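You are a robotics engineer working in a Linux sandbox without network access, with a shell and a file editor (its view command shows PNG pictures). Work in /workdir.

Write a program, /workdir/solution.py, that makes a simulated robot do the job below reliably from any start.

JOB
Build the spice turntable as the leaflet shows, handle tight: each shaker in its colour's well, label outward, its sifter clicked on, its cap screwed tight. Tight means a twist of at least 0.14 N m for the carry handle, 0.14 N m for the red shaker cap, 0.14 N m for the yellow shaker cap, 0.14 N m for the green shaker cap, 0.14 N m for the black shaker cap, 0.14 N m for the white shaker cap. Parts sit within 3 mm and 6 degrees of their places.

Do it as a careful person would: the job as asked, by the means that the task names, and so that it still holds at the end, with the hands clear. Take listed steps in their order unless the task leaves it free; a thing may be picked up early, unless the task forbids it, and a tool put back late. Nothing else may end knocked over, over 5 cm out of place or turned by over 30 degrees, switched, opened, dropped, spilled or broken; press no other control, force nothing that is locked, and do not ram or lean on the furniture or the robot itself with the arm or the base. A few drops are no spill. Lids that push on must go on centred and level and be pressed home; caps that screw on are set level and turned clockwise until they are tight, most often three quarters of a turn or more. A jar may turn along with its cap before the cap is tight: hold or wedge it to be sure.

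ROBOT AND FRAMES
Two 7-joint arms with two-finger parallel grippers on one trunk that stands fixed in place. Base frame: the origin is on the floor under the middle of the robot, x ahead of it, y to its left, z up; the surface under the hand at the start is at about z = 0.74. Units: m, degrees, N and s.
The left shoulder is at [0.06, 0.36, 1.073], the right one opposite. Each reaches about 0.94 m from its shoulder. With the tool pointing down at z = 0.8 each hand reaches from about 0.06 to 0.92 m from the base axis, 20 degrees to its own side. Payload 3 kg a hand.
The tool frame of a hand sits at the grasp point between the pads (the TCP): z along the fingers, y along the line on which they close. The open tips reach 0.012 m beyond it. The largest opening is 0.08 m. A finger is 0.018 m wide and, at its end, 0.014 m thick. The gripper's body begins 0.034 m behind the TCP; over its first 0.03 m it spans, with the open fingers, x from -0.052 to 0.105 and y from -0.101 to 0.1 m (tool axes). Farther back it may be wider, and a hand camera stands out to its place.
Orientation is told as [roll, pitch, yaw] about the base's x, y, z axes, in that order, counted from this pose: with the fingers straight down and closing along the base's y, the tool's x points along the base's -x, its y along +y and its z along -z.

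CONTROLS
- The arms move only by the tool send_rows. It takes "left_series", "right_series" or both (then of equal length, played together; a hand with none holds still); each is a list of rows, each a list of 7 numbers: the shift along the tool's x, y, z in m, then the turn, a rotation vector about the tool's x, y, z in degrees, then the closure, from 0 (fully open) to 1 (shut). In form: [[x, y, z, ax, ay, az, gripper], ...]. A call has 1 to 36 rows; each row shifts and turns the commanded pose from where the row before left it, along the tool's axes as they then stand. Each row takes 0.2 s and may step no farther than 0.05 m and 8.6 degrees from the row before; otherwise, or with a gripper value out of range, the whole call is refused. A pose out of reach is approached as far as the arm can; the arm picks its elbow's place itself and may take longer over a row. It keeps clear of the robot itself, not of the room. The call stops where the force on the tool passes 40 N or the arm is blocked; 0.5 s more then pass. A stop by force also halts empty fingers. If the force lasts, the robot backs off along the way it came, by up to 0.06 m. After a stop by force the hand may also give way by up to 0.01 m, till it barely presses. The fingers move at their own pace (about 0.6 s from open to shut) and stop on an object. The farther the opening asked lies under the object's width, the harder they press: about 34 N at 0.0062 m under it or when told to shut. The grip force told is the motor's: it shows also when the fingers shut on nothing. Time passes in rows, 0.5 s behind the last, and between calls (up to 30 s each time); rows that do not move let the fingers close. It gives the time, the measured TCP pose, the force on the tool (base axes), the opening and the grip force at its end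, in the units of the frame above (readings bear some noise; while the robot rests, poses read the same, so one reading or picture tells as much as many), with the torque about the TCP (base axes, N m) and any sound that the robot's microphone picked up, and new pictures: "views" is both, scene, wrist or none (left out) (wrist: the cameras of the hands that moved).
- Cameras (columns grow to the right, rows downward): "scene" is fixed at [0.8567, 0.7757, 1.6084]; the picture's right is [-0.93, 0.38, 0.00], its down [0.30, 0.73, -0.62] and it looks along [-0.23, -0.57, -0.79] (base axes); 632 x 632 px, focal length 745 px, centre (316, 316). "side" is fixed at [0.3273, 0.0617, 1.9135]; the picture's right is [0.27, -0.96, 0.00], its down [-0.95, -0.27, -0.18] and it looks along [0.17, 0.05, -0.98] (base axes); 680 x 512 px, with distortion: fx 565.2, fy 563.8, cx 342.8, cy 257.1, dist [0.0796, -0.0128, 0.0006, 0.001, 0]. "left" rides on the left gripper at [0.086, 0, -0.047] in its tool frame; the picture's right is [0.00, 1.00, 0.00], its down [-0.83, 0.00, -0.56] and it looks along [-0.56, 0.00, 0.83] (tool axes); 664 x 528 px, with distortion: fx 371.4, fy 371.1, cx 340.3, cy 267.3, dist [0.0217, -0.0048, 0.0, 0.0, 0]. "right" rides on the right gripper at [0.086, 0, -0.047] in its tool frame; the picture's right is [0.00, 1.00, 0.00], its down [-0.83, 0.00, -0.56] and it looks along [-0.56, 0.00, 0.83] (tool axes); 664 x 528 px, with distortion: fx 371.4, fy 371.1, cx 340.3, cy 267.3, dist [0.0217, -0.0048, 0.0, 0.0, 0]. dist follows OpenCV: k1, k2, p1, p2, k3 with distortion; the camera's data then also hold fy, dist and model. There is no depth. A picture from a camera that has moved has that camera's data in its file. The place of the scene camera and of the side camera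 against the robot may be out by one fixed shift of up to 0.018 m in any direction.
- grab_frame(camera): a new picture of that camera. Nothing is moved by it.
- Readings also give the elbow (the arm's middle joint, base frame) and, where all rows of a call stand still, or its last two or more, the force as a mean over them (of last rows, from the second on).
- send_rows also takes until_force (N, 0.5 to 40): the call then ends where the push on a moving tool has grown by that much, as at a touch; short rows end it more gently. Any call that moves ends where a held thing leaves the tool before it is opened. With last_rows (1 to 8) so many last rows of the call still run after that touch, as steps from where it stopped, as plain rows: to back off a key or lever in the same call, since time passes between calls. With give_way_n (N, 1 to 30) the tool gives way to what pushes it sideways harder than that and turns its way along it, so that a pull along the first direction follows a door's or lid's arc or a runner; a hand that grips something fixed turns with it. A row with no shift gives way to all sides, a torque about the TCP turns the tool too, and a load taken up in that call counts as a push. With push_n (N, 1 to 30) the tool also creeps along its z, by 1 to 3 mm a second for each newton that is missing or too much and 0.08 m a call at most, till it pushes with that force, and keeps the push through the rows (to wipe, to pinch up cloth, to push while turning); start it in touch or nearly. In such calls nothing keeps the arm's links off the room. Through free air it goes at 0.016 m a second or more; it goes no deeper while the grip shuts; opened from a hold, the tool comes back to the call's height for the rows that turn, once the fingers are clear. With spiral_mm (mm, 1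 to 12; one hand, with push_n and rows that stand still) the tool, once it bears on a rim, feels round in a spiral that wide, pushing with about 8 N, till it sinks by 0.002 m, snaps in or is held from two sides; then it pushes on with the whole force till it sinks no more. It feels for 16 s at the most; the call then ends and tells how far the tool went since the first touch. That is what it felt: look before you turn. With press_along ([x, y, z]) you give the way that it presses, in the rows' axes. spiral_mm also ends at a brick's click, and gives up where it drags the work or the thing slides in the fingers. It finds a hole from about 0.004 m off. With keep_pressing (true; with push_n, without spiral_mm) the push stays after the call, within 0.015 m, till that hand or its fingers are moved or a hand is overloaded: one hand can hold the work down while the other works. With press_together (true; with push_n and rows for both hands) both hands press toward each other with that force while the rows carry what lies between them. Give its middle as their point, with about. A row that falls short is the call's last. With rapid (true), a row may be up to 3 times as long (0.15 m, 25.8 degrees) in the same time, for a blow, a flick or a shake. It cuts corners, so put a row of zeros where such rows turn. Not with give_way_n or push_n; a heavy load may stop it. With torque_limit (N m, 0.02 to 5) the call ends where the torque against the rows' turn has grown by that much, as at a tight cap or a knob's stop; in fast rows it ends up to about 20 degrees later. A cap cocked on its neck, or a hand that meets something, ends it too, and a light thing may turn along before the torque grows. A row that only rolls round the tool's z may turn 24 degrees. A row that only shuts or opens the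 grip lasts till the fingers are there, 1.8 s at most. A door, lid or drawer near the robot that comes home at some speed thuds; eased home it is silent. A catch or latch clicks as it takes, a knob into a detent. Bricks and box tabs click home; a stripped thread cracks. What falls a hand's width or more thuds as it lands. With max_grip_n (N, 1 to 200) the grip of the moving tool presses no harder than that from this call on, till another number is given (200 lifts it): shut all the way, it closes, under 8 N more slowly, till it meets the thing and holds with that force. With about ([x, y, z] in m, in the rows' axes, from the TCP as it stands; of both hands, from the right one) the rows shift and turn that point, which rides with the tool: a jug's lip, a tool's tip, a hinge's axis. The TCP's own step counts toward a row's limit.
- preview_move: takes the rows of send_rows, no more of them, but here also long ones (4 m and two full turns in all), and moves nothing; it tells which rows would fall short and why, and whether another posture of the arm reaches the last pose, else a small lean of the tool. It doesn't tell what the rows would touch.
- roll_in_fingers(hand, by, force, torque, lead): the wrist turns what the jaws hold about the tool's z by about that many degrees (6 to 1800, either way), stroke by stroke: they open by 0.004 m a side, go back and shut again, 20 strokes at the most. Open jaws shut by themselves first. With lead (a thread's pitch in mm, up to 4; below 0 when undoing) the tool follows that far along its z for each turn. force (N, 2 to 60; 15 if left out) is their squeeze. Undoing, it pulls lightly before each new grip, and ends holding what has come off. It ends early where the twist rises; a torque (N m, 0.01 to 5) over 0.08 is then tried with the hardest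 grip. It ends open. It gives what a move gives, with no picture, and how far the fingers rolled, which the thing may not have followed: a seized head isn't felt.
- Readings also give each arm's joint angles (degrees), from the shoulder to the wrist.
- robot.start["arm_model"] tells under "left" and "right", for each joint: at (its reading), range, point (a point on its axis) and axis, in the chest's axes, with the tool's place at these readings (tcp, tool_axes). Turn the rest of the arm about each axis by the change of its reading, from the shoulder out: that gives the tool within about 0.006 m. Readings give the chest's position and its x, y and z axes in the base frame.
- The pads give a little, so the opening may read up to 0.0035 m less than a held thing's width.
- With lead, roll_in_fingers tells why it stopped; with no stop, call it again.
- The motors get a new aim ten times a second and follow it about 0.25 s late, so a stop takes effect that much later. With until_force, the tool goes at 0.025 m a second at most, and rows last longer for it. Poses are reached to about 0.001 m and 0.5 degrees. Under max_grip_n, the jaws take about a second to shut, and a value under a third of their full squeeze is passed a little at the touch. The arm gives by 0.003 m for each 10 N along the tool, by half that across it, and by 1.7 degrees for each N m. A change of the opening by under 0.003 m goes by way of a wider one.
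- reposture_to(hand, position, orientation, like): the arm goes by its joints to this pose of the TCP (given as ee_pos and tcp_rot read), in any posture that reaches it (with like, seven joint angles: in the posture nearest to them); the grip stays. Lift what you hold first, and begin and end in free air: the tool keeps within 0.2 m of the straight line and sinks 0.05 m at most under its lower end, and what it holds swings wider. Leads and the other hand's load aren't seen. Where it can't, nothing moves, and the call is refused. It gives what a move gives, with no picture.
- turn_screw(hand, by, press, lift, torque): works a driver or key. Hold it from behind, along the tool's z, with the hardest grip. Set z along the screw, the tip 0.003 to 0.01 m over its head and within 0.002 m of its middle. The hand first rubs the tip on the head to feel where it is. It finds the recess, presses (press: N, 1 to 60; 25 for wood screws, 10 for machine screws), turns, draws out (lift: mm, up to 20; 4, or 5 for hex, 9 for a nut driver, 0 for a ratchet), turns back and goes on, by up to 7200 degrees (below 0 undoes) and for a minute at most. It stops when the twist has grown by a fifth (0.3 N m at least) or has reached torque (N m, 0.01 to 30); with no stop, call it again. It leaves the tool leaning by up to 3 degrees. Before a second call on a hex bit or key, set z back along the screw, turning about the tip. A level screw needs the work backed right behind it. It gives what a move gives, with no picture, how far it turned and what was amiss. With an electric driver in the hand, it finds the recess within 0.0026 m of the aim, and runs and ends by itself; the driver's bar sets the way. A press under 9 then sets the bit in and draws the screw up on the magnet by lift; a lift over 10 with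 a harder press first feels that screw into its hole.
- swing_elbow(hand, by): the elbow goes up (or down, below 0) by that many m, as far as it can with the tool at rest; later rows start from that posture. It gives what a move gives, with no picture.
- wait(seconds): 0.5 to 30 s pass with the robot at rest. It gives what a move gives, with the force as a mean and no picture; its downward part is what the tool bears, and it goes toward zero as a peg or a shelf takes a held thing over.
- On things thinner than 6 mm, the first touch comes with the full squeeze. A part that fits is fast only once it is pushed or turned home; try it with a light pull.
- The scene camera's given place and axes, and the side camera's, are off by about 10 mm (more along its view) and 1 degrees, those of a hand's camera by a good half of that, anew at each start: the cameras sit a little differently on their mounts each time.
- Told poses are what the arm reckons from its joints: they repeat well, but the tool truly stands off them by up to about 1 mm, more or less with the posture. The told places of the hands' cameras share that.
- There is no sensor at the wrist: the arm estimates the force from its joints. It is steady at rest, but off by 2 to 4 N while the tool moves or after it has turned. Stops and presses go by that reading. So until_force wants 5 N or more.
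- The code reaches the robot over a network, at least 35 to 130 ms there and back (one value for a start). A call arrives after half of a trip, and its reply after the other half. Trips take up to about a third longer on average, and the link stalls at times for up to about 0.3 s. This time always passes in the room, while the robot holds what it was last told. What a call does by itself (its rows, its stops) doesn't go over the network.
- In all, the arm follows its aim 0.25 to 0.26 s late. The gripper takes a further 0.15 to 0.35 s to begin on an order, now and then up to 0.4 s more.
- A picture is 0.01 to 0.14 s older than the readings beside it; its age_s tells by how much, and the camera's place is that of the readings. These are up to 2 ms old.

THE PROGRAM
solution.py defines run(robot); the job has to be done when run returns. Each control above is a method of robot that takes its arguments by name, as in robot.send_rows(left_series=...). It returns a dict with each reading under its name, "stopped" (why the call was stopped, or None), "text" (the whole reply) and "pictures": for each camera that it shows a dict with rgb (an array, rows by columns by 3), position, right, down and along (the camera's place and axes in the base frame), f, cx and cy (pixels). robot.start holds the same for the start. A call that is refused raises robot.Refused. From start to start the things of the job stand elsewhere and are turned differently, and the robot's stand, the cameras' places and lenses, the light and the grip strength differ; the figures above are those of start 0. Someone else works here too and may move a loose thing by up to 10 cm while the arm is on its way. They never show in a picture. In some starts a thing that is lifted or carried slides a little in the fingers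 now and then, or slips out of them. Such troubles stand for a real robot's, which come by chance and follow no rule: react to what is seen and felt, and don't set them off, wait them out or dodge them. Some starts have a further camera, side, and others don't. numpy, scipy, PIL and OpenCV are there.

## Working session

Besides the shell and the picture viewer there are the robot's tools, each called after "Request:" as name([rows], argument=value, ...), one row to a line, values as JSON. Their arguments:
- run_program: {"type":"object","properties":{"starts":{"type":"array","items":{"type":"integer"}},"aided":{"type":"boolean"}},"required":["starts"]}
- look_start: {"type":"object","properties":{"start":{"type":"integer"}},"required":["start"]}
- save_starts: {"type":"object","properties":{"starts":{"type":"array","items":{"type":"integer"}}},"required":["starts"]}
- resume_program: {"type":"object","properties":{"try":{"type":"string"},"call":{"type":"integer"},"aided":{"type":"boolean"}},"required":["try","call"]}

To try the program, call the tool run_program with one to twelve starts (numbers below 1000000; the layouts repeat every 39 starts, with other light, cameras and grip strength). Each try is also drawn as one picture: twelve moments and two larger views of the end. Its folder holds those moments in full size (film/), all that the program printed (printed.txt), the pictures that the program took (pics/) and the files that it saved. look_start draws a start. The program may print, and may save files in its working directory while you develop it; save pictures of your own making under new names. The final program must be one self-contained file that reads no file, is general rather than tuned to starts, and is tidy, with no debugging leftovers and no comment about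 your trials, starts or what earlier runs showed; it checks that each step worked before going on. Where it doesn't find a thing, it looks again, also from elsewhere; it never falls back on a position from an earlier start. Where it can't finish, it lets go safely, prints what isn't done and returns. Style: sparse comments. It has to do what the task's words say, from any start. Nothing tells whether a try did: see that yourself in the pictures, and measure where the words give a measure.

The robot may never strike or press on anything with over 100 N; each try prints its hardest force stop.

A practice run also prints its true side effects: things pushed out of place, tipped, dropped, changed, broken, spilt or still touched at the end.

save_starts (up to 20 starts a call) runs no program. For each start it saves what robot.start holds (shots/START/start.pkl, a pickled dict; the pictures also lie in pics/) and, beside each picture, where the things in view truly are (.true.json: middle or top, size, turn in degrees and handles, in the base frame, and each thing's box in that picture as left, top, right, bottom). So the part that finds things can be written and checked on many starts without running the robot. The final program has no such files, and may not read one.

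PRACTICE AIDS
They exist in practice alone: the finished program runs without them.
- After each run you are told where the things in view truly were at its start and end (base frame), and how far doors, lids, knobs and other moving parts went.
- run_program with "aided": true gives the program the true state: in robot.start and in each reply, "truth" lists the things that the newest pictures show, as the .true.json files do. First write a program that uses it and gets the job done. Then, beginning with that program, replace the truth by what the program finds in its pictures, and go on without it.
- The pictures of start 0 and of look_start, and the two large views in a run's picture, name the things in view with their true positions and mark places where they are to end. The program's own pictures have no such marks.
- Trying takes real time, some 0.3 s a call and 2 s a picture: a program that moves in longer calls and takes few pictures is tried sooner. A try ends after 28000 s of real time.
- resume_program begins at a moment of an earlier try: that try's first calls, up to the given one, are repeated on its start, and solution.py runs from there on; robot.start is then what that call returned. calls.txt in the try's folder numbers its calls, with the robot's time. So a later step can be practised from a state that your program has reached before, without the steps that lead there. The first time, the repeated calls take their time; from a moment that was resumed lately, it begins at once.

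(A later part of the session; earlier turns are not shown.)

```bash
cd /workdir && cat t20.py && cat src/f_hand.py
```

```text
# can every plausible resting pose near the board's edge or the foot be taken and parked?
from dev import *
from scipy.optimize import minimize
kind=sys.argv[1]; N=int(sys.argv[2]); rng=np.random.default_rng(1); bad=0; t0=time.time(); tilted=0
scenes=[Run(r).scene(0) for r in('052_start79','052_start82','052_start84')]
for S in scenes: S.things={n:S[n] for n in('board','leaflet','foot')}
sh=SHAPES[kind]; P=np.vstack([b.skin(.002) for b in sh.bodies[:3 if kind=='handle' else 2]])-Z*sh.height/2
if kind=='shaker': P=P[np.abs(P[:,:2]).sum(1)<.0398]
com={'shaker':-.006,'handle':.005}.get(kind,0); P=P-Z*com
Hand.can_follow=lambda *a:True
for i in range(N):
    S=scenes[i%3]; b=S['board'].pose; W=Builder(FR); W.scene=S; W.can_follow=lambda *a:True
    xy=b.out(np.array([(-.15,rng.uniform(-.38,.38),0),(rng.uniform(-.15,.13),-.38,0)][int(rng.random()<.35)]))+toward(rng.uniform(0,360))*rng.uniform(0,max(sh.radius,sh.height/2))
    R0=Rotation.random(random_state=rng).as_matrix()
    def h(w):
        Q=P@(turn([*w,0])@R0).T+at(xy,0); return (np.where((np.abs(b.into(Q))[:,:2]<(.15,.38)).all(1),BOARD,TABLE)-Q[:,2]).max()
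    w=np.zeros(2)
    for step in (4,2,1,.5):
        for _ in range(40):
            c=min([w]+[w+step*toward(a+rng.uniform(0,30))[:2] for a in range(0,360,30)],key=h)
            if c is w: break
            w=c
    R=turn([*w,0])@R0
    if kind in('cap','sifter','ring') and R[2,2]<0: R=R@DOWN
    k=Thing(kind,Pose(at(xy,h(w))-R[:,2]*(sh.height/2+com),R),'white' if kind in COLOURED else None); S.things[k.name]=k
    g=W.way_aside(k) or k.pose.tilt>3 and W.way_aside(k,upright=False); tilted+=k.pose.tilt>3
    if not g: bad+=1; print(kind,'tilt %.0f'%k.pose.tilt,'roll %.0f'%wrap(heading(R[2]),0,90),'head %.0f'%heading(k.pose.axis),b.into(k.middle).round(3),'grasp' if next(grasps(k,W.hands,S.others(k.name),130),None) else 'none',flush=True)
    del S.things[k.name]
print(kind,bad,'of',N,'tilted',tilted,round(time.time()-t0))
# ---------------------------------------------------------------- the hands

# width between the pads, height of the pinch on the part, its depth beyond the TCP, squeeze
Grip = namedtuple("Grip", "width pinch depth force")
GRIPS = {
    "ring": Grip(0.056, 0.005, 0.0085, 25),
    "deck": Grip(0.028, 0.020, 0.003, 200),
    "shaker": Grip(0.042, 0.054, 0.002, 30),
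    "sifter": Grip(0.034, 0.005, 0.0083, 20),
    "cap": Grip(0.042, 0.010, 0.005, 20),
    "handle": Grip(0.032, 0.099, 0.001, 200),
}
FULL_OPENING = 0.08
TIP = 0.012
# how far a part can slide down in the fingers without falling
SAG = 0.035
# how far the wrist goes from the shoulder with ease
REACH = 0.704
LENS = np.array([0.086, 0.0, -0.047])
GAZE = np.array([-0.562, 0.0, 0.827])
GRIPPER = Shape(Solid((20, 101), -60, -34), Solid((32, 103), -105, -60), Solid(48, -280, -105), Solid(88, -165, -120),
                *(Solid(half, low, high, place=Pose(X * x / 1000)) for x, half, low, high in
                  ((-36, (16, 28), -115, -45), (50, (20, 12), -120, -55), (88, (18, 18), -80, -34))))
GRIPPER_SKIN = np.vstack([body.skin(0.011 if body.place.p[2] > -0.1 else 0.025) for body in GRIPPER.bodies])


def width_of(thing):
    """The width between level pads; a fallen shaker may offer them two of its edges."""
    if thing.kind == "shaker" and thing.pose.tilt > 30:
        return 0.009 + 0.033 * np.abs(unit(lean_of(thing.pose.axis)) @ thing.pose.R).sum()
    return GRIPS[thing.kind].width


class Hand:
    """One arm, moved through tool poses; it keeps track of the commanded pose."""

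    def __init__(self, robot, name):
        self.robot, self.name = robot, name
        self.side = 1 if name == "left" else -1
        self.shoulder = np.add(robot.start["chest position"], [0.06, 0.36 * self.side, 0.0])
        self.snapped = False
        self.note(robot.start)
        self.aim, self.readings, self.opening = self.pose, 1, self.width
        self.mount, self.cast = Pose(), np.zeros(3)
        self.load, self.hold, self.first_sight = None, None, None
        self.held_width, self.sag = 0.0, 0.0
        self.ready = Pose((0.5, 0.25 * self.side, TABLE + 0.33), tool_axes(-45.0 * self.side))
        self.rest = Pose(self.shoulder + (0.3, 0.2 * self.side, -0.02), tool_axes(20.0 * self.side))

    def note(self, reply):
        def read(key):
            return np.array(reply[f"{self.name}_{key}"], float)
        axes = Rotation.from_euler("xyz", read("tcp_rot"), degrees=True).as_matrix()
        self.pose = Pose(read("ee_pos"), axes @ DOWN)
        self.force, self.torque, self.joints = read("wrist_force"), read("torque"), read("joint angles")
        self.width = float(read("gripper_width"))
        self.stopped = reply.get("stopped") or ""
        for sound in re.findall("snap|pop", " ".join(re.findall("heard.*", reply["text"]))):
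            self.snapped = sound == "snap"

    @property
    def holds(self):
        return bool(self.load) and self.width > GRIPS[self.load.kind].width / 4

    def resync(self):
        self.aim, self.readings = self.pose, 1

    def swivel(self, pose):
        """The tool's yaw, counted from the middle of the last joint's range."""
        yaw = Pose(pose.p, pose.R @ DOWN).yaw
        return wrap(yaw - self.easy_yaw(pose.p))

    def easy_yaw(self, p):
        return heading(p - self.shoulder) - 45.0 * self.side

    def wrist(self, pose):
        flange = pose.p - 0.207 * pose.axis
        out = flange - self.shoulder
        return flange - 0.088 * unit(out - (out @ pose.axis) * pose.axis)

    def spare_reach(self, pose):
        return REACH - np.linalg.norm(self.wrist(pose) - self.shoulder)

    def reaches(self, pose, spare=0.0):
        return (self.spare_reach(pose) > spare and apart(self.wrist(pose), self.shoulder) > 0.22
                and abs(self.swivel(pose)) < 155 and pose.p[1] * self.side > -0.3)

    def between(self, a, b, step, angle):
        """Poses from a to b, turning the way round that the last joint allows."""
        yaws = [self.swivel(e) + self.easy_yaw(e.p) for e in (a, b)]
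        leans = [lean_of(-e.axis) for e in (a, b)]
        sweep = np.hypot(yaws[1] - yaws[0], np.linalg.norm(leans[1] - leans[0]))
        count = int(max(np.linalg.norm(b.p - a.p) / step, sweep / angle)) + 1
        while True:
            poses = [Pose(a.p + (b.p - a.p) * t,
                          turn(leans[0] + (leans[1] - leans[0]) * t)
                          @ tool_axes(yaws[0] + (yaws[1] - yaws[0]) * t))
                     for t in np.linspace(0, 1, count + 1)]
            least = min(np.trace(p.R.T @ q.R) for p, q in zip(poses, poses[1:]))
            if least >= 1 + 2 * np.cos(np.radians(angle)):
                return poses[1:]
            count += 1

    def rows(self, path, step, angle):
        """Rows for a path of poses and finger openings."""
        rows, here, opening = [], self.aim, self.opening
        for stop in path:
            if isinstance(stop, Pose):
                poses = self.between(here, stop, step, angle)
            else:
                poses, opening = [here], stop
            for pose in poses:
                change = here.inverse() @ pose
                spin = Rotation.from_matrix(change.R).as_rotvec(degrees=True)
                closure = np.clip(1 - opening / FULL_OPENING, 0, 1)
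                rows.append([round(float(v), 6) for v in (*change.p, *spin, closure)])
                here = pose
        return rows, here, opening

    def can_follow(self, *path):
        rows = self.rows(path, 0.2, 40.0)[0]
        try:
            reply = self.robot.preview_move(**{self.name + "_series": rows})
        except self.robot.Refused:
            return False
        return "every row is in reach" in reply["text"]

    def send(self, *path, step=0.045, angle=8.4, free=False, **options):
        """Runs the path, and tells whether it ran to its end."""
        rows, self.aim, self.opening = self.rows(path, step, angle)
        for first in range(0, len(rows), 36):
            self.note(self.robot.send_rows(**{self.name + "_series": rows[first:first + 36]}, **options))
            if self.stopped:
                break
        miss = self.aim.inverse() @ self.pose
        spin = Rotation.from_matrix(miss.R).as_rotvec(degrees=True)
        astray = np.linalg.norm(miss.p) > 0.007 or np.linalg.norm(spin) > 3.5
        if self.stopped and "asked" not in self.stopped or not self.stopped and (astray or free and np.linalg.norm(miss.p) > 0.003): log("   stop", self.name, self.stopped[:120], mm(miss.p), spin.round(1), self.force)  #D
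        if self.stopped or astray or free and np.linalg.norm(miss.p) > 0.002:
            self.resync()
        elif free:
            self.readings = min(self.readings + 1, 5)
            self.aim = self.aim @ Pose(miss.p / self.readings, turn(spin / self.readings))
        if self.load and (self.width < self.held_width - 0.005 or not self.holds):
            self.held_width, self.sag = self.width, SAG
            raise Trouble(f"the {self.load.name} slipped")
        return not (self.stopped or astray)

    def move(self, *path):
        pace = {} if self.load else {"step": 0.07, "angle": 18, "rapid": True}
        if not self.send(*path, path[-1], free=True, **pace):
            raise Trouble(f"the {self.name} hand did not get where it should")

    def reposture(self, pose):
        """Goes to the pose by the joints, to end with the elbow up."""
        swing = heading(self.wrist(pose) - self.shoulder)
        like = np.array([-swing * self.side, 0, 0, 120, 0, 60, self.swivel(pose) * self.side - 45])
        angles = Rotation.from_matrix(pose.R @ DOWN).as_euler("xyz", degrees=True)
        self.note(self.robot.reposture_to(hand=self.name, position=pose.p.tolist(), orientation=angles.tolist(),
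                                          like=like.tolist()))
        self.resync()

    def draw_back(self, pose):
        self.send(self.aim @ Pose(-Z * 0.12), step=0.03)
        self.reposture(pose)

    def feel(self, goal, force, slow=0.004):
        """Moves toward the goal, over the last stretch slowly, and tells whether something was met."""
        way = self.aim.p - goal.p
        near = goal.shifted(unit(way) * min(slow, np.linalg.norm(way)))
        self.send(near, *self.between(near, goal, 0.0015, 8), step=0.005, until_force=force)
        return bool(self.stopped)

    def press(self, depth):
        """Presses down against the arm's give, and tells the height at which the tool was held up, if it was."""
        self.send(self.aim.shifted(-Z * depth), step=0.0015)
        height, given = self.pose.p[2], self.pose.p[2] - self.aim.p[2]
        log("   press", round(given * 1000, 1), self.force, self.snapped)  #D
        if given < 0.001:
            return None
        self.send(self.aim.at_height(height - 0.0003))
        return height

    def reach_down(self, goal, thing):
        """Lowers the open fingers round the thing."""
        while self.feel(goal, 9) and self.pose.p[2] > goal.p[2] + 0.0025:
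            if self.press(0.002) is not None:
                raise Trouble(f"the fingers met something beside the {thing.name}")

    def land(self, goal):
        """Lowers the load toward the goal, and tells how far above it the load came to rest."""
        while self.aim.p[2] > goal.p[2] - 0.004:
            self.feel(goal.shifted(-Z * 0.004), 6, 0.007)
            height = self.press(0.0025)
            if height is not None:
                return height - goal.p[2]
        return self.pose.p[2] - goal.p[2]

    def shut(self, force):
        self.send(0.0, max_grip_n=force)
        self.readings = 1

    def take(self, thing, pose):
        grip = GRIPS[thing.kind]
        self.shut(grip.force)
        log("  shut", self.width, self.force)  #D
        if not grip.width - 0.005 < self.width < width_of(thing) + 0.003:
            raise Trouble(f"the fingers did not get hold of the {thing.name}")
        hold = self.pose.inverse() @ pose
        if thing.kind == "shaker" and self.width < grip.width + 0.002:
            hold = hold @ Pose(R=turn(Z * wrap(heading(hold.R[1]), 0, 90)))
        self.load, self.hold = thing, hold.shifted(-Y * hold.out(Z * grip.pinch)[1])
        self.held_width, self.sag, self.snapped = self.width, 0.0, False

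    def open(self, opening):
        self.load = None
        self.send(self.width + 0.002, self.width + 0.006, opening)
        self.readings = 1

    def look(self):
        reply = self.robot.grab_frame(camera=self.name)
        keep(reply, self)  #D
        return View(reply["pictures"][self.name], self)

    def viewpoint(self, target, yaw, pitch, distance):
        R = tool_axes(yaw, pitch)
        return Pose(target - R @ (LENS + GAZE * distance), R)
```

```bash
cd /workdir && cat src/h_work.py
```

```text
# ---------------------------------------------------------------- looking and handling

# camera places over the left half of the table: x, y, the tool's yaw and pitch
SURVEY = ((0.47, 0.54, 0, 30), (0.47, 0.32, 0, 30), (0.47, 0.10, 0, 30), (0.61, 0.10, 0, 14), (0.62, 0.32, 0, 14),
          (0.62, 0.54, 0, 14), (0.75, 0.48, 75, 26), (0.78, 0.26, 75, 26), (0.76, 0.04, 75, 26))
TABLE_PATCH = (0.24, -0.62), (1.02, 0.8)
MEETING = np.array([0.5, 0.0, TABLE + 0.33])


class Worker:
    """Looks at things, takes them up and sets them down."""

    def __init__(self, robot):
        self.robot, self.scene = robot, Scene()
        self.hands = [Hand(robot, "left"), Hand(robot, "right")]
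        self.main = self.hands[0]
        self.mounted, self.done = [], ["foot"]

    def loose(self):
        return self.scene.others("board", "leaflet", "foot", *self.mounted)

    def make_way(self, hand):
        for other in self.hands:
            if other is not hand and apart(other.pose.p, other.rest.p) > 0.02:
                self.travel(other, other.rest)

    def obstacles(self, hand):
        things = [thing for thing in self.scene.others() if thing is not hand.load]
        return things, hand.hold.out(hand.load.shape.skin) + Z * hand.sag if hand.load else None

    def untwist(self, hand):
        """Brings the elbow back up once it has wandered."""
        if abs(hand.joints[2]) > 45 + (180 - hand.aim.tilt) / 2:
            log("  untwist", hand.name, hand.joints.round())  #D
            high = within_reach(hand, hand.aim.at_height(max(hand.aim.p[2], TABLE + 0.3)), 0.05)
            hand.send(*route(hand, hand.aim, high, *self.obstacles(hand)))
            with suppress(self.robot.Refused):
                hand.reposture(hand.aim)
            log("   now", hand.joints.round())  #D

    def can_follow(self, hand, *path):
        if path[-1] is not hand.rest:
            self.make_way(hand)
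        self.untwist(hand)
        return hand.can_follow(*path)

    def travel(self, hand, goal, opening=None):
        self.untwist(hand)
        path = route(hand, hand.aim, goal, *self.obstacles(hand))
        if not self.can_follow(hand, *path):
            raise OutOfReach(f"the {hand.name} hand cannot get there")
        if opening is not None and abs(opening - hand.opening) > 0.001:
            path.insert(max(len(path) - 1, 1), opening)
        hand.move(*path)

    def look_from(self, hand, tools, count):
        """Views from the first of the tool poses that the hand can take."""
        views = []
        for tool in tools:
            if len(views) < count and hand.reaches(tool) and room(hand, tool, hand.width, *self.obstacles(hand)) > 0.01:
                with suppress(OutOfReach):
                    self.travel(hand, tool)
                    views.append(hand.look())
        return views

    def sweep(self, shift=(0.0, 0.0, 0.0)):
        views = []
        for hand in sorted(self.hands, key=lambda hand: hand is self.main):
            tools = [hand.viewpoint(np.add((x, y * hand.side, TABLE + 0.36), shift), yaw * hand.side, pitch, 0.0)
                     for x, y, yaw, pitch in SURVEY]
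            views += self.look_from(hand, tools, len(tools))
        return views

    def circle(self, hand, point, count, distance=0.26):
        """Views of a point from several sides."""
        sides = ((0, 5), (60, 25), (-60, 25), (-120, 10), (120, 10), (0, -12), (40, -10), (-40, -10), (-165, 35))
        ahead = heading(point - hand.shoulder)
        return self.look_from(hand, [hand.viewpoint(point, ahead + yaw * hand.side, pitch, distance)
                                     for yaw, pitch in sides], count)

    def survey(self):
        for hand in self.hands:
            hand.mount, hand.cast = Pose(), np.zeros(3)
            self.travel(hand, hand.rest, FULL_OPENING)
        views = self.sweep()
        feet = [fit(foot, views, LEVEL, reaches=(12, 8, 6))
                for foot in Relief(views, *TABLE_PATCH).candidates("foot", stances("foot"), 4)]
        ring = toward(np.arange(0, 360, 10.0)) * 0.045 + Z * 0.018
        foot = min(feet, key=lambda foot: np.abs(paint(foot.pose.out(ring), views)[:2]).sum(), default=None)
        if foot is None:
            raise Trouble("the foot is not to be seen")
        helper, self.main = sorted(self.hands, key=lambda hand: -apart(hand.shoulder, foot.pose.p))
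        for hand, height, way in ((helper, 0.15, 1), (self.main, 0.24, 1), (self.main, 0.115, -1)):
            over = foot.pose.p - 0.04 * toward(heading(foot.pose.p - hand.shoulder))
            tool = within_reach(hand, Pose(at(over, TABLE + height), tool_axes(hand.easy_yaw(over))), 0.006)
            views += self.look_from(hand, [tool.spun(way * swivel) for swivel in (135, 45, -45, -135)], 4)
        if calibrate(self.hands, views, foot) < 300:
            raise Trouble("the cameras' views do not agree")
        for hand in self.hands:
            hand.cast = paint(foot.pose.out(ring), [view for view in views if view.hand is hand]) * (1, 1, 0)
            log("mount", mm(hand.mount.p), Rotation.from_matrix(hand.mount.R).as_rotvec(degrees=True).round(2), len(views))  #D
        relief = Relief(views, *TABLE_PATCH)
        self.scene = Scene()
        self.scene.find_furniture(views, relief)
        sightings = self.scene.find(relief, thorough=False)
        if min(refit(self.scene["foot"], some, LEVEL).certainty for some in (views[:12], views[-3:])) < 0.6:
            raise Trouble("the foot was moved while it was measured")
        if not self.look_into(sightings):
            self.search()
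        for thing in self.scene.others(): report("found", thing)  #D
        for thing in self.scene.others():
            if thing.kind == "shaker":
                self.read_label(thing, views)

    def relief_round(self, place, half_width, distance):
        hand = min(self.hands, key=lambda hand: apart(hand.shoulder, place) - 0.1 * (hand is self.main))
        return Relief(self.circle(hand, place, 4, distance), place[:2] - half_width, place[:2] + half_width)

    def search(self, near=None):
        """Looks for what is missing or has moved: near a place first, then all over the table."""
        if near is not None and self.review(self.relief_round(at(near, TABLE), 0.22, 0.33)):
            return
        for shift in ((-0.03, 0.04, -0.03), (-0.07, -0.05, 0.03)):
            if self.review(Relief(self.sweep(shift), *TABLE_PATCH)):
                return

    def review(self, relief):
        """Finds the parts that are missing or no longer in their places, and tells whether all are known now."""
        scene, views = self.scene, relief.views
        for thing in self.loose():
            others = scene.others(thing.name)
            in_sight = sum(view.shows(thing.skin[::9] + Z * 0.001, others).mean() > 0.8 for view in views) > 1
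            if in_sight and fit(Thing(thing.kind, thing.pose), views, (1,) * 6, others, (3, 2, 2)).certainty < 0.75:
                del scene.things[thing.name]
        missing = scene.missing(); log("review", missing)  #D
        sightings = scene.find(relief)
        for name in set(missing) - set(scene.missing()): report("refound", scene[name])  #D
        return self.look_into(sightings)

    def look_into(self, sightings):
        """Takes a close look at what may be missing parts, and tells whether all parts are known now."""
        scene, in_vain = self.scene, []
        for thing in sightings:
            missing = scene.missing(thing.kind)
            if (missing and len(in_vain) < 3 and scene.has_room_for(thing)
                    and all(apart(thing.middle, place) > 0.06 for place in in_vain)):
                report("look into", thing)  #D
                scene.find(self.relief_round(thing.middle, thing.shape.radius + 0.09, 0.26), [thing.kind])
                for name in set(missing) - set(scene.missing()): report("refound", scene[name])  #D
                if scene.missing(thing.kind) == missing:
                    in_vain.append(thing.middle)
        return not scene.missing()

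    def read_label(self, shaker, views):
        """Turns the shaker's frame so that x points out through its label, if the views tell where that is."""
        prints = print_on_faces(shaker, views, self.scene.others(shaker.name))
        ranked = np.sort(np.nan_to_num(prints))
        log("label", shaker.name, prints.round(2))  #D
        if ranked[-1] > 0.09 + ranked[-2]:
            side = np.nanargmax(prints)
        elif ranked[-1] < 0.03 and np.isnan(prints).sum() == 1:
            side = np.isnan(prints).argmax()
        else:
            return
        shaker.pose, shaker.labelled = shaker.pose @ Pose(R=turn(Z * 90 * side)), True

    def find_label(self, shaker):
        hand, views = self.main, []
        tools = [hand.viewpoint(shaker.middle, shaker.pose.yaw + side, -8, 0.2) for side in range(0, 360, 45)]
        tools = tools[1::4] + tools[3::4] + tools[::2]
        for tool in tools:
            fresh = self.look_from(hand, [tool], 1)
            if fresh:
                views += fresh
                self.confirm(shaker, views)
                self.read_label(shaker, views)
            if shaker.labelled:
                break
        return shaker.labelled

    def confirm(self, thing, views):
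        """Measures a loose thing anew, and searches for it if it is no longer there."""
        slack = (3, 3, 0.1, 0.01, 0.01, 3) if thing.pose.tilt < 3 else (3, 3, 0.3, 2, 2, 3)
        seen = refit(thing, views, slack, self.scene.others(thing.name))
        log("  confirm", thing.name, mm(seen.middle - thing.middle), round(seen.match, 2), len(views))  #D
        if seen.match < 0.33 or apart(seen.middle, thing.middle) > 0.006:
            self.lose(thing)
        thing.pose, thing.match = seen.pose, seen.match

    def lose(self, thing, why="was not where it should be"):
        del self.scene.things[thing.name]
        self.search(thing.middle)
        raise Trouble(f"the {thing.name} {why}")

    def steep_view(self, hand, tool, rise):
        """A view from nearly above what lies under the tool pose."""
        back, aside = (unit(tool.R[:, i] * (1, 1, 0)) for i in (0, 1))
        shifts = ((-0.05, 0), (-0.03, 0.035), (-0.03, -0.035), (0, 0.045), (0, -0.045), (0.02, 0.03), (0.02, -0.03))
        return self.look_from(hand, [tool.shifted(back * x + aside * y + Z * z)
                                     for z in (rise, rise + 0.04) for x, y in shifts], 1)

    def pick(self, thing, grasp):
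        hand, tool, opening = grasp
        grip, before = GRIPS[thing.kind], thing.pose
        clear = thing.skin[:, 2].max() - tool.p[2] + 0.018
        log("pick", thing.name, hand.name, "tool", tool.p.round(3), "swivel", round(hand.swivel(tool)), "lean", lean_of(-tool.axis).round(), "open", round(opening, 3))  #D
        thing.misses.append(tool.R)
        views = self.steep_view(hand, tool, clear + 0.06)
        if views:
            self.confirm(thing, views)
        self.travel(hand, backed_off(tool, clear + 0.015), opening)
        views.append(hand.look())
        self.confirm(thing, views[-1:])
        self.confirm(thing, views)
        thing.inverted = thing.kind in ("cap", "sifter") and thing.pose.tilt < 60 and shows_hollow(thing, views)
        report(f"  seen {thing.inverted}", thing)  #D
        if thing.kind == "shaker":
            tool = thing.pose @ before.inverse() @ tool
        else:
            tool = tool.shifted(thing.pose.out(Z * grip.pinch) - before.out(Z * grip.pinch))
        hand.move(backed_off(tool, clear))
        hand.reach_down(tool, thing)
        hand.take(thing, thing.pose)
        thing.misses.pop()
        hand.first_sight = sight_of_load(hand.look(), thing.kind, hand.hold, 0 if thing.shape.period else 0.65)
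        hand.send(within_reach(hand, hand.aim.shifted(Z * 0.04)), step=0.015)

    def check_hold(self, hand, view):
        """Measures how far the load has slid in the fingers since they shut, and tells whether that worked."""
        thing, (first, quality) = hand.load, hand.first_sight
        hold, match = sight_of_load(view, thing.kind, first, 0.75 * quality)
        log("  hold", thing.name, mm(first.p - hand.hold.p), mm(hold.p - first.p), Rotation.from_matrix(hold.R @ first.R.T).as_rotvec(degrees=True).round(1), round(quality, 2), round(match, 2), "true-seen", truth_in(thing, view.tool, hold), "SLID" * int(np.linalg.norm(hold.p - first.p) > 0.0015))  #D
        if hand.sag or match < 0.6 * quality:
            hand.sag = SAG
            return False
        if thing.kind != "shaker":
            hand.hold = hold
        elif np.linalg.norm(hold.p - first.p) > 0.0015:
            hand.hold, hand.first_sight = hold @ first.inverse() @ hand.hold, (hold, match)
        view.load = Thing(thing.kind, view.tool @ hand.hold)
        return True

    def parking(self, hand, thing, hold, upright, drop):
        """Tool poses that leave the held thing on a free spot, upright or as it lay, falling by drop at most."""
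        R, things = np.eye(3) if upright else thing.pose.R, self.scene.others(thing.name)
        lying = abs(R[2, 2]) < 0.5
        if lying:
            R = min((tipped(0, 90, roll - heading(hold.R[1])) for roll in (-90, 90)), key=lambda R: R[2] @ hold.R[2])
        tool = rested(thing.kind, R, Z, 0.0) @ hold.inverse()
        tips = fingers(width_of(thing) + 0.01).skin
        fall = max(0.0, 0.001 - tool.out(tips)[:, 2].min(), 0.0075 - tool.out(GRIPPER_SKIN)[:, 2].min())
        spots = free_spots(self.scene, thing, {hand, self.main}, thing.shape.radius + 0.035 * lying)
        for spot in islice(spots, 12 if fall <= drop else 0):
            seats = [rested(thing.kind, turn(Z * yaw) @ R, spot, spot[2] + fall) for yaw in range(0, 360, 15)]
            crosswise = [seat for seat in seats if abs(seat.axis @ toward(heading(spot - self.main.shoulder))) < 0.5]
            yield from islice(deliveries(hand, thing, hold, crosswise, things), 2)

    def set_down(self, hand):
        thing = hand.load
        self.check_hold(hand, hand.look())
        tools = (tool for upright in (True, False) for tool in self.parking(hand, thing, hand.hold, upright, 0.012))
        tools = (tool for tool in tools if self.can_follow(hand, above(hand, hand.aim), above(hand, tool), tool))
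        tool = next(tools, thing.pose.shifted(Z * 0.003) @ hand.hold.inverse())
        log("set down", thing.name, tool.p.round(3), "swivel", round(hand.swivel(tool)), "lean", lean_of(-tool.axis).round())  #D
        self.travel(hand, within_reach(hand, tool.shifted(Z * 0.1)))
        blocked = not hand.send(tool.shifted(Z * (0.025 + hand.sag)), step=0.01, until_force=15)
        if blocked or hand.land(tool) > 0.007 + hand.sag:
            self.scene.taken.append(tool.p)
            hand.sag = SAG
            raise Trouble(f"something is in the way under the {thing.name}")
        log("  landed", mm(hand.pose.p - tool.p))  #D
        thing.labelled &= not hand.sag and width_of(thing) < 0.046
        pose = tool @ hand.hold
        floor = TABLE if self.scene.off_board(tool.p).any() else BOARD
        thing.pose = rested(thing.kind, pose.R, pose.out(Z * thing.shape.height / 2), floor)
        self.let_go(hand, thing)

    def release(self, hand, thing):
        """Opens the fingers. A ribbed part may cling to a pad: then they shut and open again."""
        grip = GRIPS[thing.kind]

        def off_centre(pose):
            return hand.pose.into(pose.out(Z * grip.pinch))[1]

        for again in range(4):
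            if again:
                hand.shut(10)
            if not hand.opening:
                hand.open(hand.width + 0.013)
            if thing.kind not in ("cap", "sifter"):
                return
            gap = (hand.width - grip.width) / 2
            guesses = [thing.pose.shifted(hand.pose.R[:, 1] * (y - off_centre(thing.pose))) for y in (-gap, 0, gap)]
            seen = refit(thing, [hand.look()], (2, 2, 0.5, 0.02, 0.02, 2), guesses=guesses)
            log("  let go", mm(hand.pose.into(seen.pose.out(Z * grip.pinch))), round(seen.match, 2), truth_in(thing, hand.pose, hand.pose.inverse() @ seen.pose), "CLINGS" * again)  #D
            if abs(off_centre(seen.pose)) < gap - 0.0015:
                return

    def let_go(self, hand, thing):
        self.release(hand, thing)
        hand.send(backed_off(hand.aim, 0.05), step=0.025)

    def way_aside(self, thing, upright=True):
        """A grasp with which the thing can be brought to a free spot."""
        failed = []
        for grasp in islice(grasps(thing, self.hands, self.scene.others(thing.name), 76 if upright else 130), 300):
            hand, tool = grasp.hand, grasp.tool
            if any(other is hand and np.trace(R.T @ tool.R) > 2.999 for other, R in failed):
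                continue
            way = above(hand, tool), tool, above(hand, tool)
            ends = list(islice(self.parking(hand, thing, tool.inverse() @ thing.pose, upright, 0.002), 4))
            if not ends:
                continue
            if self.can_follow(hand, *way) and any(hand.can_follow(*way, above(hand, end), end) for end in ends):
                return grasp
            failed.append((hand, tool.R))
        return None

    def move_aside(self, thing):
        """Moves the thing, or else a neighbour that is in the way, to a free spot within the main hand's reach."""
        def hindrance(other):
            freed = next(grasps(thing, self.hands, self.scene.others(thing.name, other.name), 130), None)
            return freed is None, apart(other.middle, thing.middle)

        def candidates():
            yield thing
            yield from sorted((other for other in self.loose()
                               if other is not thing and apart(other.middle, thing.middle) < 0.17), key=hindrance)

        for moved in candidates():
            grasp = self.way_aside(moved) or moved.pose.tilt > 3 and self.way_aside(moved, upright=False)
            if grasp:
                self.pick(moved, grasp)
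                return self.set_down(self.pass_over(grasp.hand) if moved.inverted else grasp.hand)
        self.lose(thing, "cannot be taken hold of")

    def pass_over(self, giver):
        """Turns a part over by passing it to the other hand, and returns that hand."""
        thing, grip = giver.load, GRIPS[giver.load.kind]
        taker = next(hand for hand in self.hands if hand is not giver)
        facing = {hand: turn(-X * 90 * hand.side) @ tool_axes(-40 - 45 * hand.side) for hand in self.hands}
        self.travel(giver, giver.ready)
        giver.reposture(Pose(MEETING, facing[giver]))
        log("giver", giver.joints.round(), giver.pose.p, giver.width)  #D
        if not (giver.holds and self.check_hold(giver, giver.look())):
            raise Trouble(f"the {thing.name} does not sit well in the fingers")
        pose = giver.pose @ giver.hold @ Pose(Z * thing.shape.height, DOWN)
        tool = Pose(pose.out(Z * (grip.pinch + grip.depth)), facing[taker])
        taker.reposture(tool @ Pose(-Z * 0.12))
        taker.send(grip.width + 0.024, tool @ Pose(-Z * 0.04), step=0.03)
        if not taker.send(tool, step=0.008):
            raise Trouble("the hands cannot meet")
        log("taker", taker.joints.round(), mm(taker.pose.p - tool.p))  #D
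        taker.take(thing, pose)
        giver.open(grip.width + 0.024)
        thing.inverted = not thing.inverted
        giver.draw_back(giver.rest)
        taker.draw_back(taker.ready)
        taker.first_sight = sight_of_load(taker.look(), thing.kind, taker.hold, 0.8)
        return taker
```

```bash
cd /workdir && cat src/i_build.py
```

```text
# ---------------------------------------------------------------- the job

# for each kind: how high it sits on its base, and how far it slides on from first touch
SEATS = {"ring": (0.018, 0.045), "deck": (0.027, 0.036), "shaker": (0.007, 0.018),
         "sifter": (0.076, 0.006), "cap": (-0.0025, 0.0115), "handle": (0.032, 0.004)}
# how far a part sinks in one turn, how many degrees it turns before it begins to tighten, and a squeeze
# with which the pads slip at well over the twist asked for, but before the turntable is dragged along
Thread = namedtuple("Thread", "lead free squeeze")
THREADS = {"cap": Thread(0.003, 515, 21), "handle": Thread(0.001, 1410, 29)}
TIGHT = 0.14


class Builder(Worker):
    def base_of(self, thing):
        return self.scene[{"ring": "foot", "deck": "foot", "shaker": "deck", "handle": "deck",
                           "sifter": f"{thing.colour} shaker", "cap": f"{thing.colour} sifter"}[thing.kind]]

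    def seat(self, thing, yaw=0.0):
        """Where the part belongs; only a shaker's seat sets its yaw."""
        seat = self.base_of(thing).pose @ Pose(Z * SEATS[thing.kind][0])
        return seat @ WELLS[thing.colour] if thing.kind == "shaker" else seat.spun(yaw - seat.yaw)

    def swung(self, pose, angle):
        """Where a pose on the deck gets to as the deck turns by the angle."""
        deck = self.scene["deck"].pose
        return deck.spun(angle) @ deck.inverse() @ pose

    def delivery(self, thing, hold):
        seat, base = self.seat(thing), self.base_of(thing)
        seats = [seat] if thing.kind == "shaker" else any_way_round(seat)
        things = self.scene.others(thing.name, base.name, f"{thing.colour} shaker")
        swivel = 130.0 if thing.kind in ("cap", "handle") else 20.0 * self.main.side
        return next(deliveries(self.main, thing, hold, seats, things, swivel), None)

    def way_to_seat(self, thing):
        """A grasp with which the main hand can bring the thing straight to its seat."""
        hand, skew = self.main, 16 if thing.kind in ("ring", "deck") else 0
        if thing.pose.tilt > 3 and thing.kind in ("sifter", "cap", "handle"):
            return None
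        for grasp in islice(grasps(thing, [hand], self.scene.others(thing.name), skew), 12):
            if thing.kind == "shaker" and not (thing.labelled or self.find_label(thing)):
                return None
            if (self.delivery(thing, grasp.tool.inverse() @ thing.pose)
                    and self.can_follow(hand, above(hand, grasp.tool), grasp.tool)):
                return grasp
        return None

    def fetch(self, name):
        """Gets the thing into the main hand, held so that it can go to its seat."""
        for _ in range(6):
            if name not in self.scene.things:
                self.search()
            thing = self.scene[name]
            grasp = self.way_to_seat(thing)
            if grasp is None:
                self.move_aside(thing)
                continue
            self.pick(thing, grasp)
            if not thing.inverted:
                return
            self.set_down(self.pass_over(self.main))
        raise Trouble(f"the {name} could not be taken up")

    def carry_along(self, base, pose):
        """Notes a new pose for a fitted part, and for all that sits on it."""
        for name in self.mounted:
            thing = self.scene[name]
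            if self.base_of(thing) is base:
                self.carry_along(thing, pose @ base.pose.inverse() @ thing.pose)
        base.pose = pose

    def measure_base(self, base, views):
        others = [thing for thing in self.scene.others(base.name) if thing is not self.main.load]
        guesses = [base.pose.spun(angle) for angle in range(-30, 31, 3)] if base.kind == "deck" else ()
        seen = refit(base, views, (3, 3, 0.1, 0.01, 0.01, 3), others, guesses)
        log("  base", base.name, mm(seen.pose.p - base.pose.p), round(wrap(seen.pose.yaw - base.pose.yaw), 1), round(seen.match, 2), len(views))  #D
        if seen.match < 0.3:
            raise SeatMoved(f"the {base.name} is not where it was")
        self.carry_along(base, seen.pose)
        report("  true", base)  #D

    def find_deck(self):
        """Measures the fitted deck from afar, wherever it has got to, and returns the views."""
        deck = self.scene["deck"]
        views, others = self.circle(self.main, deck.middle + Z * 0.03, 3), self.scene.others("deck")
        relief = Relief(views, deck.pose.p[:2] - 0.22, deck.pose.p[:2] + 0.22)
        rims = [Thing("rim", deck.pose), *relief.candidates("rim", [Pose(deck.pose.p * Z)], 6)]
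        rim = max((refit(rim, views, LEVEL, others) for rim in rims), key=attrgetter("match"))
        self.carry_along(self.scene["foot"], self.scene["foot"].pose.shifted(at(rim.pose.p - deck.pose.p, 0)))
        self.measure_base(deck, views)
        return views

    def aim_at_seat(self, thing):
        """Measures the held part and its seat, and returns the tool's pose with the part seated."""
        hand, base, slide = self.main, self.base_of(thing), SEATS[thing.kind][1]
        tool = self.delivery(thing, hand.hold)
        if tool is None:
            raise Trouble(f"the seat of the {thing.name} is out of reach")
        views = [] if thing.kind == "deck" else self.steep_view(hand, tool, slide + 0.06)
        self.travel(hand, tool.shifted(Z * (slide + 0.025)))
        views.append(hand.look())
        if not self.check_hold(hand, views[-1]):
            raise Trouble(f"the {thing.name} does not sit well in the fingers")
        if thing.colour:
            self.measure_base(self.scene["deck"], views)
        if thing.kind not in ("deck", "shaker"):
            self.measure_base(base, views)
        return self.seat(thing, (tool @ hand.hold).yaw) @ hand.hold.inverse()

    def insert(self, thing):
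        hand, slide = self.main, SEATS[thing.kind][1]
        for shifts in ([0 * X], [0 * X, *toward(np.arange(6) * 60.0) * 0.0017]):
            tool = self.aim_at_seat(thing)
            for shift in shifts:
                goal = tool.shifted(shift)
                hand.move(goal.shifted(Z * (slide + 0.004)))
                log("  above", mm(hand.pose.p - goal.p))  #D
                high = hand.land(goal)
                log("  down", round(high * 1000, 1), mm(hand.pose.p - goal.p))  #D
                if abs(high) < 0.0045 and self.engage(thing, high):
                    thing.pose = self.seat(thing, (tool @ hand.hold).yaw)
                    return
                hand.move(hand.aim.at_height(goal.p[2] + slide + 0.004))
        raise Trouble(f"the {thing.name} did not go on")

    def engage(self, thing, high):
        """Tells whether a part that came to rest so high over its seat is on; the handle must take the thread."""
        hand = self.main
        if thing.kind == "sifter":
            return hand.snapped or high < 0.002
        if thing.kind == "handle":
            thing.turned = 0.0
            self.stroke(thing, 270)
            seated, before = hand.aim, hand.pose.p[2]
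            hand.send(seated.shifted(Z * 0.003), step=0.0015)
            risen = hand.pose.p[2] - before
            log("  pull", hand.force, round(risen * 1000, 1))  #D
            hand.send(seated)
            return risen < 0.0018
        return True

    def click(self, sifter):
        """Presses a sifter home with the fingertips."""
        hand = self.main
        tool = Pose(sifter.pose.out(Z * (sifter.shape.height + TIP)), hand.aim.R)
        self.travel(hand, tool.shifted(Z * 0.03), 0.004)
        hand.land(tool)
        if not hand.snapped:
            hand.press(0.006)
        hand.send(tool.shifted(Z * 0.04), 0.046, step=0.02)
        log("  CLICK", hand.snapped)  #D
        if not hand.snapped:
            raise Trouble(f"the {sifter.name} did not click on")

    def twist(self, thing):
        """The twist against the hand. As the deck spins freely, a cap's twist also shows as a sideways push."""
        hand, twists = self.main, []
        for again in range(2):
            if again:
                hand.note(self.robot.wait(seconds=0.6))
            push = np.cross(hand.force, thing.pose.p - self.scene["deck"].pose.p)[2]
            twists += [hand.torque[2], push] if thing.kind == "cap" else [hand.torque[2]]
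        return np.mean(twists)

    def stroke(self, thing, angle, squeeze=200):
        """Turns the held part down its thread, and tells whether it went all the way."""
        hand, before, thread = self.main, self.main.aim, THREADS[thing.kind]
        angle = min(angle, hand.swivel(before) + 135)
        poses = [(before @ hand.hold).spun(-step).shifted(-Z * thread.lead * step / 360) @ hand.hold.inverse()
                 for step in np.linspace(0, angle, int(abs(angle) / 8.2) + 2)[1:]]
        went = hand.send(*poses[:5], max_grip_n=squeeze)
        if went and poses[5:]:
            went = hand.send(*poses[5:], torque_limit=0.4)
        thing.turned += hand.swivel(before) - hand.swivel(hand.pose)
        thing.pose = self.seat(thing).shifted(-Z * thread.lead * min(thing.turned, thread.free) / 360)
        return went

    def follow(self, thing):
        """Checks that a fitted part is in place; a cap also shows how far the deck has turned."""
        hand, deck = self.main, self.scene["deck"]
        guesses = [self.swung(thing.pose, angle) for angle in range(-21, 7, 3) if thing.colour]

        def sight(views):
            seen = refit(thing, views, (2, 2, 1, 0.02, 0.02, 2), self.scene.others(*self.mounted), guesses)
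            report(f"  follow {mm(seen.pose.p - thing.pose.p)}", seen)  #D
            return seen.match > 0.3 and seen.pose.p[2] < thing.pose.p[2] + 0.006 and seen

        seen = sight([hand.look()]) or sight(self.circle(hand, thing.middle, 3, 0.22))
        if not seen:
            self.mounted.remove(thing.name)
            self.lose(thing)
        if thing.kind == "cap":
            angle = wrap(heading(seen.pose.p - deck.pose.p) - heading(thing.pose.p - deck.pose.p))
            self.carry_along(deck, deck.pose.spun(angle))
        if thing.kind in THREADS:
            thing.pose = seen.pose

    def regrip(self, thing, swivel, squeeze):
        hand, grip = self.main, GRIPS[thing.kind]

        def tool():
            pinch = thing.pose.out(Z * (grip.pinch + grip.depth))
            return Pose(pinch, tool_axes(hand.easy_yaw(pinch) + swivel))

        if np.linalg.norm(hand.pose.p - tool().p) > 0.015:
            self.travel(hand, tool().shifted(Z * 0.04), grip.width + 0.014)
            self.follow(thing)
            hand.reach_down(tool(), thing)
        hand.move(Pose(tool().p, hand.aim.R), tool())
        hand.shut(squeeze)
        if abs(hand.width - grip.width + 0.001) > 0.003:
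            raise Trouble(f"the fingers lost the {thing.name}")
        hand.hold = Pose(R=DOWN)

    def screw(self, thing):
        """Runs the part down its thread, then tightens it in short strokes until it resists."""
        hand, thread = self.main, THREADS[thing.kind]
        went, twists = True, [0.0] * 4
        for _ in range(thread.free // 60 + 12):
            swivel, angle, squeeze = 135, thread.free - thing.turned, 200
            tightening = hand.opening and (angle < 15 or not went)
            if tightening:
                # With the pads across the deck's way, a tight cap cannot roll out of them.
                outward = heading(thing.pose.p - self.scene["deck"].pose.p)
                swivel, angle = wrap(outward - hand.easy_yaw(thing.pose.p), -15, 180) + 16, 36
                squeeze = thread.squeeze + 3 * sum(int(twist > TIGHT / 2) for twist in twists[-3:])
            if hand.opening:
                self.regrip(thing, swivel, squeeze)
            went = self.stroke(thing, angle, squeeze)
            wound = self.twist(thing) if tightening else 0.0
            self.release(hand, thing)
            if tightening:
                twists.append(wound - self.twist(thing))
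            log("  stroke to %.0f turned %.0f twist %.2f" % (hand.swivel(hand.pose), thing.turned, twists[-1] * bool(tightening)), went, truth_of(thing))  #D
            self.follow(thing)
            if (twists[-1] > 2 * TIGHT and thing.turned > thread.free or min(twists[-2:]) > 1.4 * TIGHT
                    or np.mean(twists[-4:]) > 1.15 * TIGHT):
                hand.send(backed_off(hand.aim, 0.05), step=0.025)
                return
        raise Trouble(f"the {thing.name} did not get tight")

    def install(self, name):
        hand = self.main
        if name not in self.mounted:
            if name in ("ring", "deck"):
                self.clear_round_foot()
            self.fetch(name)
            self.insert(hand.load)
            self.mounted.append(name)
        thing = self.scene[name]
        if thing.kind in THREADS:
            return self.screw(thing)
        self.let_go(hand, thing)
        self.follow(thing)
        if thing.kind == "sifter" and not hand.snapped:
            self.click(thing)
        if thing.kind == "deck":
            self.find_deck()

    def inspect(self):
        """Looks the finished turntable over, and strikes off what is no longer in its place."""
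        views = self.find_deck()
        for top in [thing for thing in self.scene.others() if thing.kind in THREADS]:
            seen = refit(top, views, LEVEL, self.scene.others(top.name))
            report(f"inspect {mm(seen.pose.p - top.pose.p)}", seen)  #D
            if seen.certainty < 0.6:
                self.done = [name for name in self.done if name.split()[0] != top.name.split()[0]]

    def reach_over(self, colour, angle=0):
        """The reach that the main hand has to spare over a well, once the deck is turned by the angle."""
        well = self.scene["deck"].pose.spun(angle) @ WELLS[colour]
        return self.main.spare_reach(Pose(at(well.p, TABLE + 0.13), DOWN))

    def spin_deck(self, colours):
        """Turns the deck by a seated shaker, to bring the wells of these colours within reach."""
        hand, deck = self.main, self.scene["deck"]

        def cost(angle):
            return sum(max(0.029 - self.reach_over(colour, angle), 0) for colour in colours) + abs(angle) * 1e-5

        shakers = [self.scene[name] for name in self.mounted if name.endswith("shaker")]
        for angle, shaker, side in product(sorted(range(-170, 171, 10), key=cost), shakers, range(0, 360, 90)):
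            hold = Pose(Z * 0.062, tool_axes(side))
            arc = np.linspace(0, angle, abs(angle) // 5 + 1)
            tools = [self.swung(shaker.pose @ hold, step) for step in arc]
            if (all(hand.reaches(tool, 0.004) for tool in tools)
                    and all(room(hand, tool, 0.054, self.scene.others(*self.mounted)) > 0.005 for tool in tools[::2])):
                break
        else:
            raise Trouble("the deck cannot be turned")
        log("spin", angle, shaker.name, side)  #D
        views = self.steep_view(hand, tools[0], 0.1)
        self.travel(hand, tools[0].shifted(Z * 0.055), 0.054)
        views.append(hand.look())
        self.measure_base(deck, views)
        tool = self.seat(shaker) @ hold
        hand.reach_down(tool, shaker)
        hand.shut(15)
        hand.send(*(self.swung(tool, step) for step in arc[1:]))
        log("  spun", hand.force, hand.torque)  #D
        self.let_go(hand, shaker)
        self.carry_along(deck, deck.pose.spun(angle))
        self.measure_base(deck, self.steep_view(hand, hand.aim, 0.05) or [hand.look()])

    def clear_round_foot(self):
        """Moves away the parts that the finished turntable would hem in, and measures the foot."""
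        foot = self.scene["foot"]
        ghost = Thing("turntable", foot.pose)

        def hemmed_in(thing):
            things, skew = self.scene.others(thing.name) + [ghost], 76 if thing.pose.tilt > 60 else 20
            return apart(thing.middle, ghost.middle) < 0.2 and thing.kind not in ("ring", "deck") and (
                ghost.distance(thing.skin).min() < 0.008 or not next(grasps(thing, self.hands, things, skew), None))

        for _ in range(8):
            thing = next(filter(hemmed_in, self.loose()), None)
            if thing is None:
                break
            self.move_aside(thing)
        self.confirm(foot, self.circle(self.main, foot.middle, 2, 0.22))
        if "ring" in self.mounted:
            self.scene["ring"].pose = self.seat(self.scene["ring"])

    def attempt(self, step, *arguments):
        """Does a step, and after trouble clears the hands and does it again."""
        trouble = None
        for _ in range(8):
            try:
                if trouble:
                    self.free_hands()
                if isinstance(trouble, SeatMoved) and "deck" in self.mounted:
                    self.find_deck()
                return step(*arguments)
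            except (Trouble, self.robot.Refused) as caught:
                log("TROUBLE", caught)  #D
                trouble = caught
        raise Trouble(trouble)

    def free_hands(self):
        """Backs the hands off, looks for what they dropped and sets down what they still hold."""
        drops = []
        for hand in self.hands:
            hand.resync()
            carried = hand.load and hand.load.name not in self.mounted
            if carried and not hand.holds:
                del self.scene.things[hand.load.name]
                drops.append(hand.pose.p)
            if not (hand.opening or carried and hand.holds):
                hand.open(min(hand.width + 0.012, FULL_OPENING))
            if hand.pose.tilt < 100:
                hand.draw_back(hand.rest)
            elif hand.pose.p[2] < TABLE + 0.2:
                hand.send(within_reach(hand, backed_off(hand.aim, 0.05)), step=0.02)
        for place in drops:
            self.search(place)
        for hand in self.hands:
            if hand.load:
                self.set_down(hand)

    def install_next(self, kind):
        """Fits a part of this kind, choosing one that is easy to reach and keeps the deck in balance."""
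        def reach(name):
            return self.reach_over(name.split()[0]) if kind in COLOURED else 1

        def imbalance(name):
            shakers = {other for other in (name, *self.mounted) if other.endswith("shaker")}
            return round(np.linalg.norm(sum((WELLS[other.split()[0]].p for other in shakers), 0 * X)), 2)

        names = [name for name in self.left_to_do() if name.endswith(kind)]
        names = [name for name in names if name in self.mounted] or names
        if max(map(reach, names)) < 0.009:
            self.spin_deck([name.split()[0] for name in names])
        name = min(names, key=lambda name: (reach(name) < 0.009, imbalance(name), -reach(name)))
        self.install(name)
        self.done.append(name)

    def build(self):
        if not restore(self): self.attempt(self.survey)  #D
        #F self.attempt(self.survey)
        for name in self.left_to_do():
            checkpoint(self)  #D
            self.attempt(self.install_next, name.split()[-1])
        self.attempt(self.inspect)

    def left_to_do(self):
        return [name for name in PARTS if name not in self.done]

    def withdraw(self):
        self.free_hands()
        for hand in self.hands:
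            self.travel(hand, hand.rest)


def run(robot):
    robot = Logged(robot)  #D
    builder = Builder(robot)
    try:
        builder.build()
        final_look(builder)  #D
    except Trouble as trouble:
        print("Stopped:", trouble)
    try:
        builder.attempt(builder.withdraw)
    except Trouble as trouble:
        print("The hands are not clear:", trouble)
    left = builder.left_to_do()
    print("Not fitted: " + ", ".join(left) if left else "The turntable is built.")
    log("END")  #D
```

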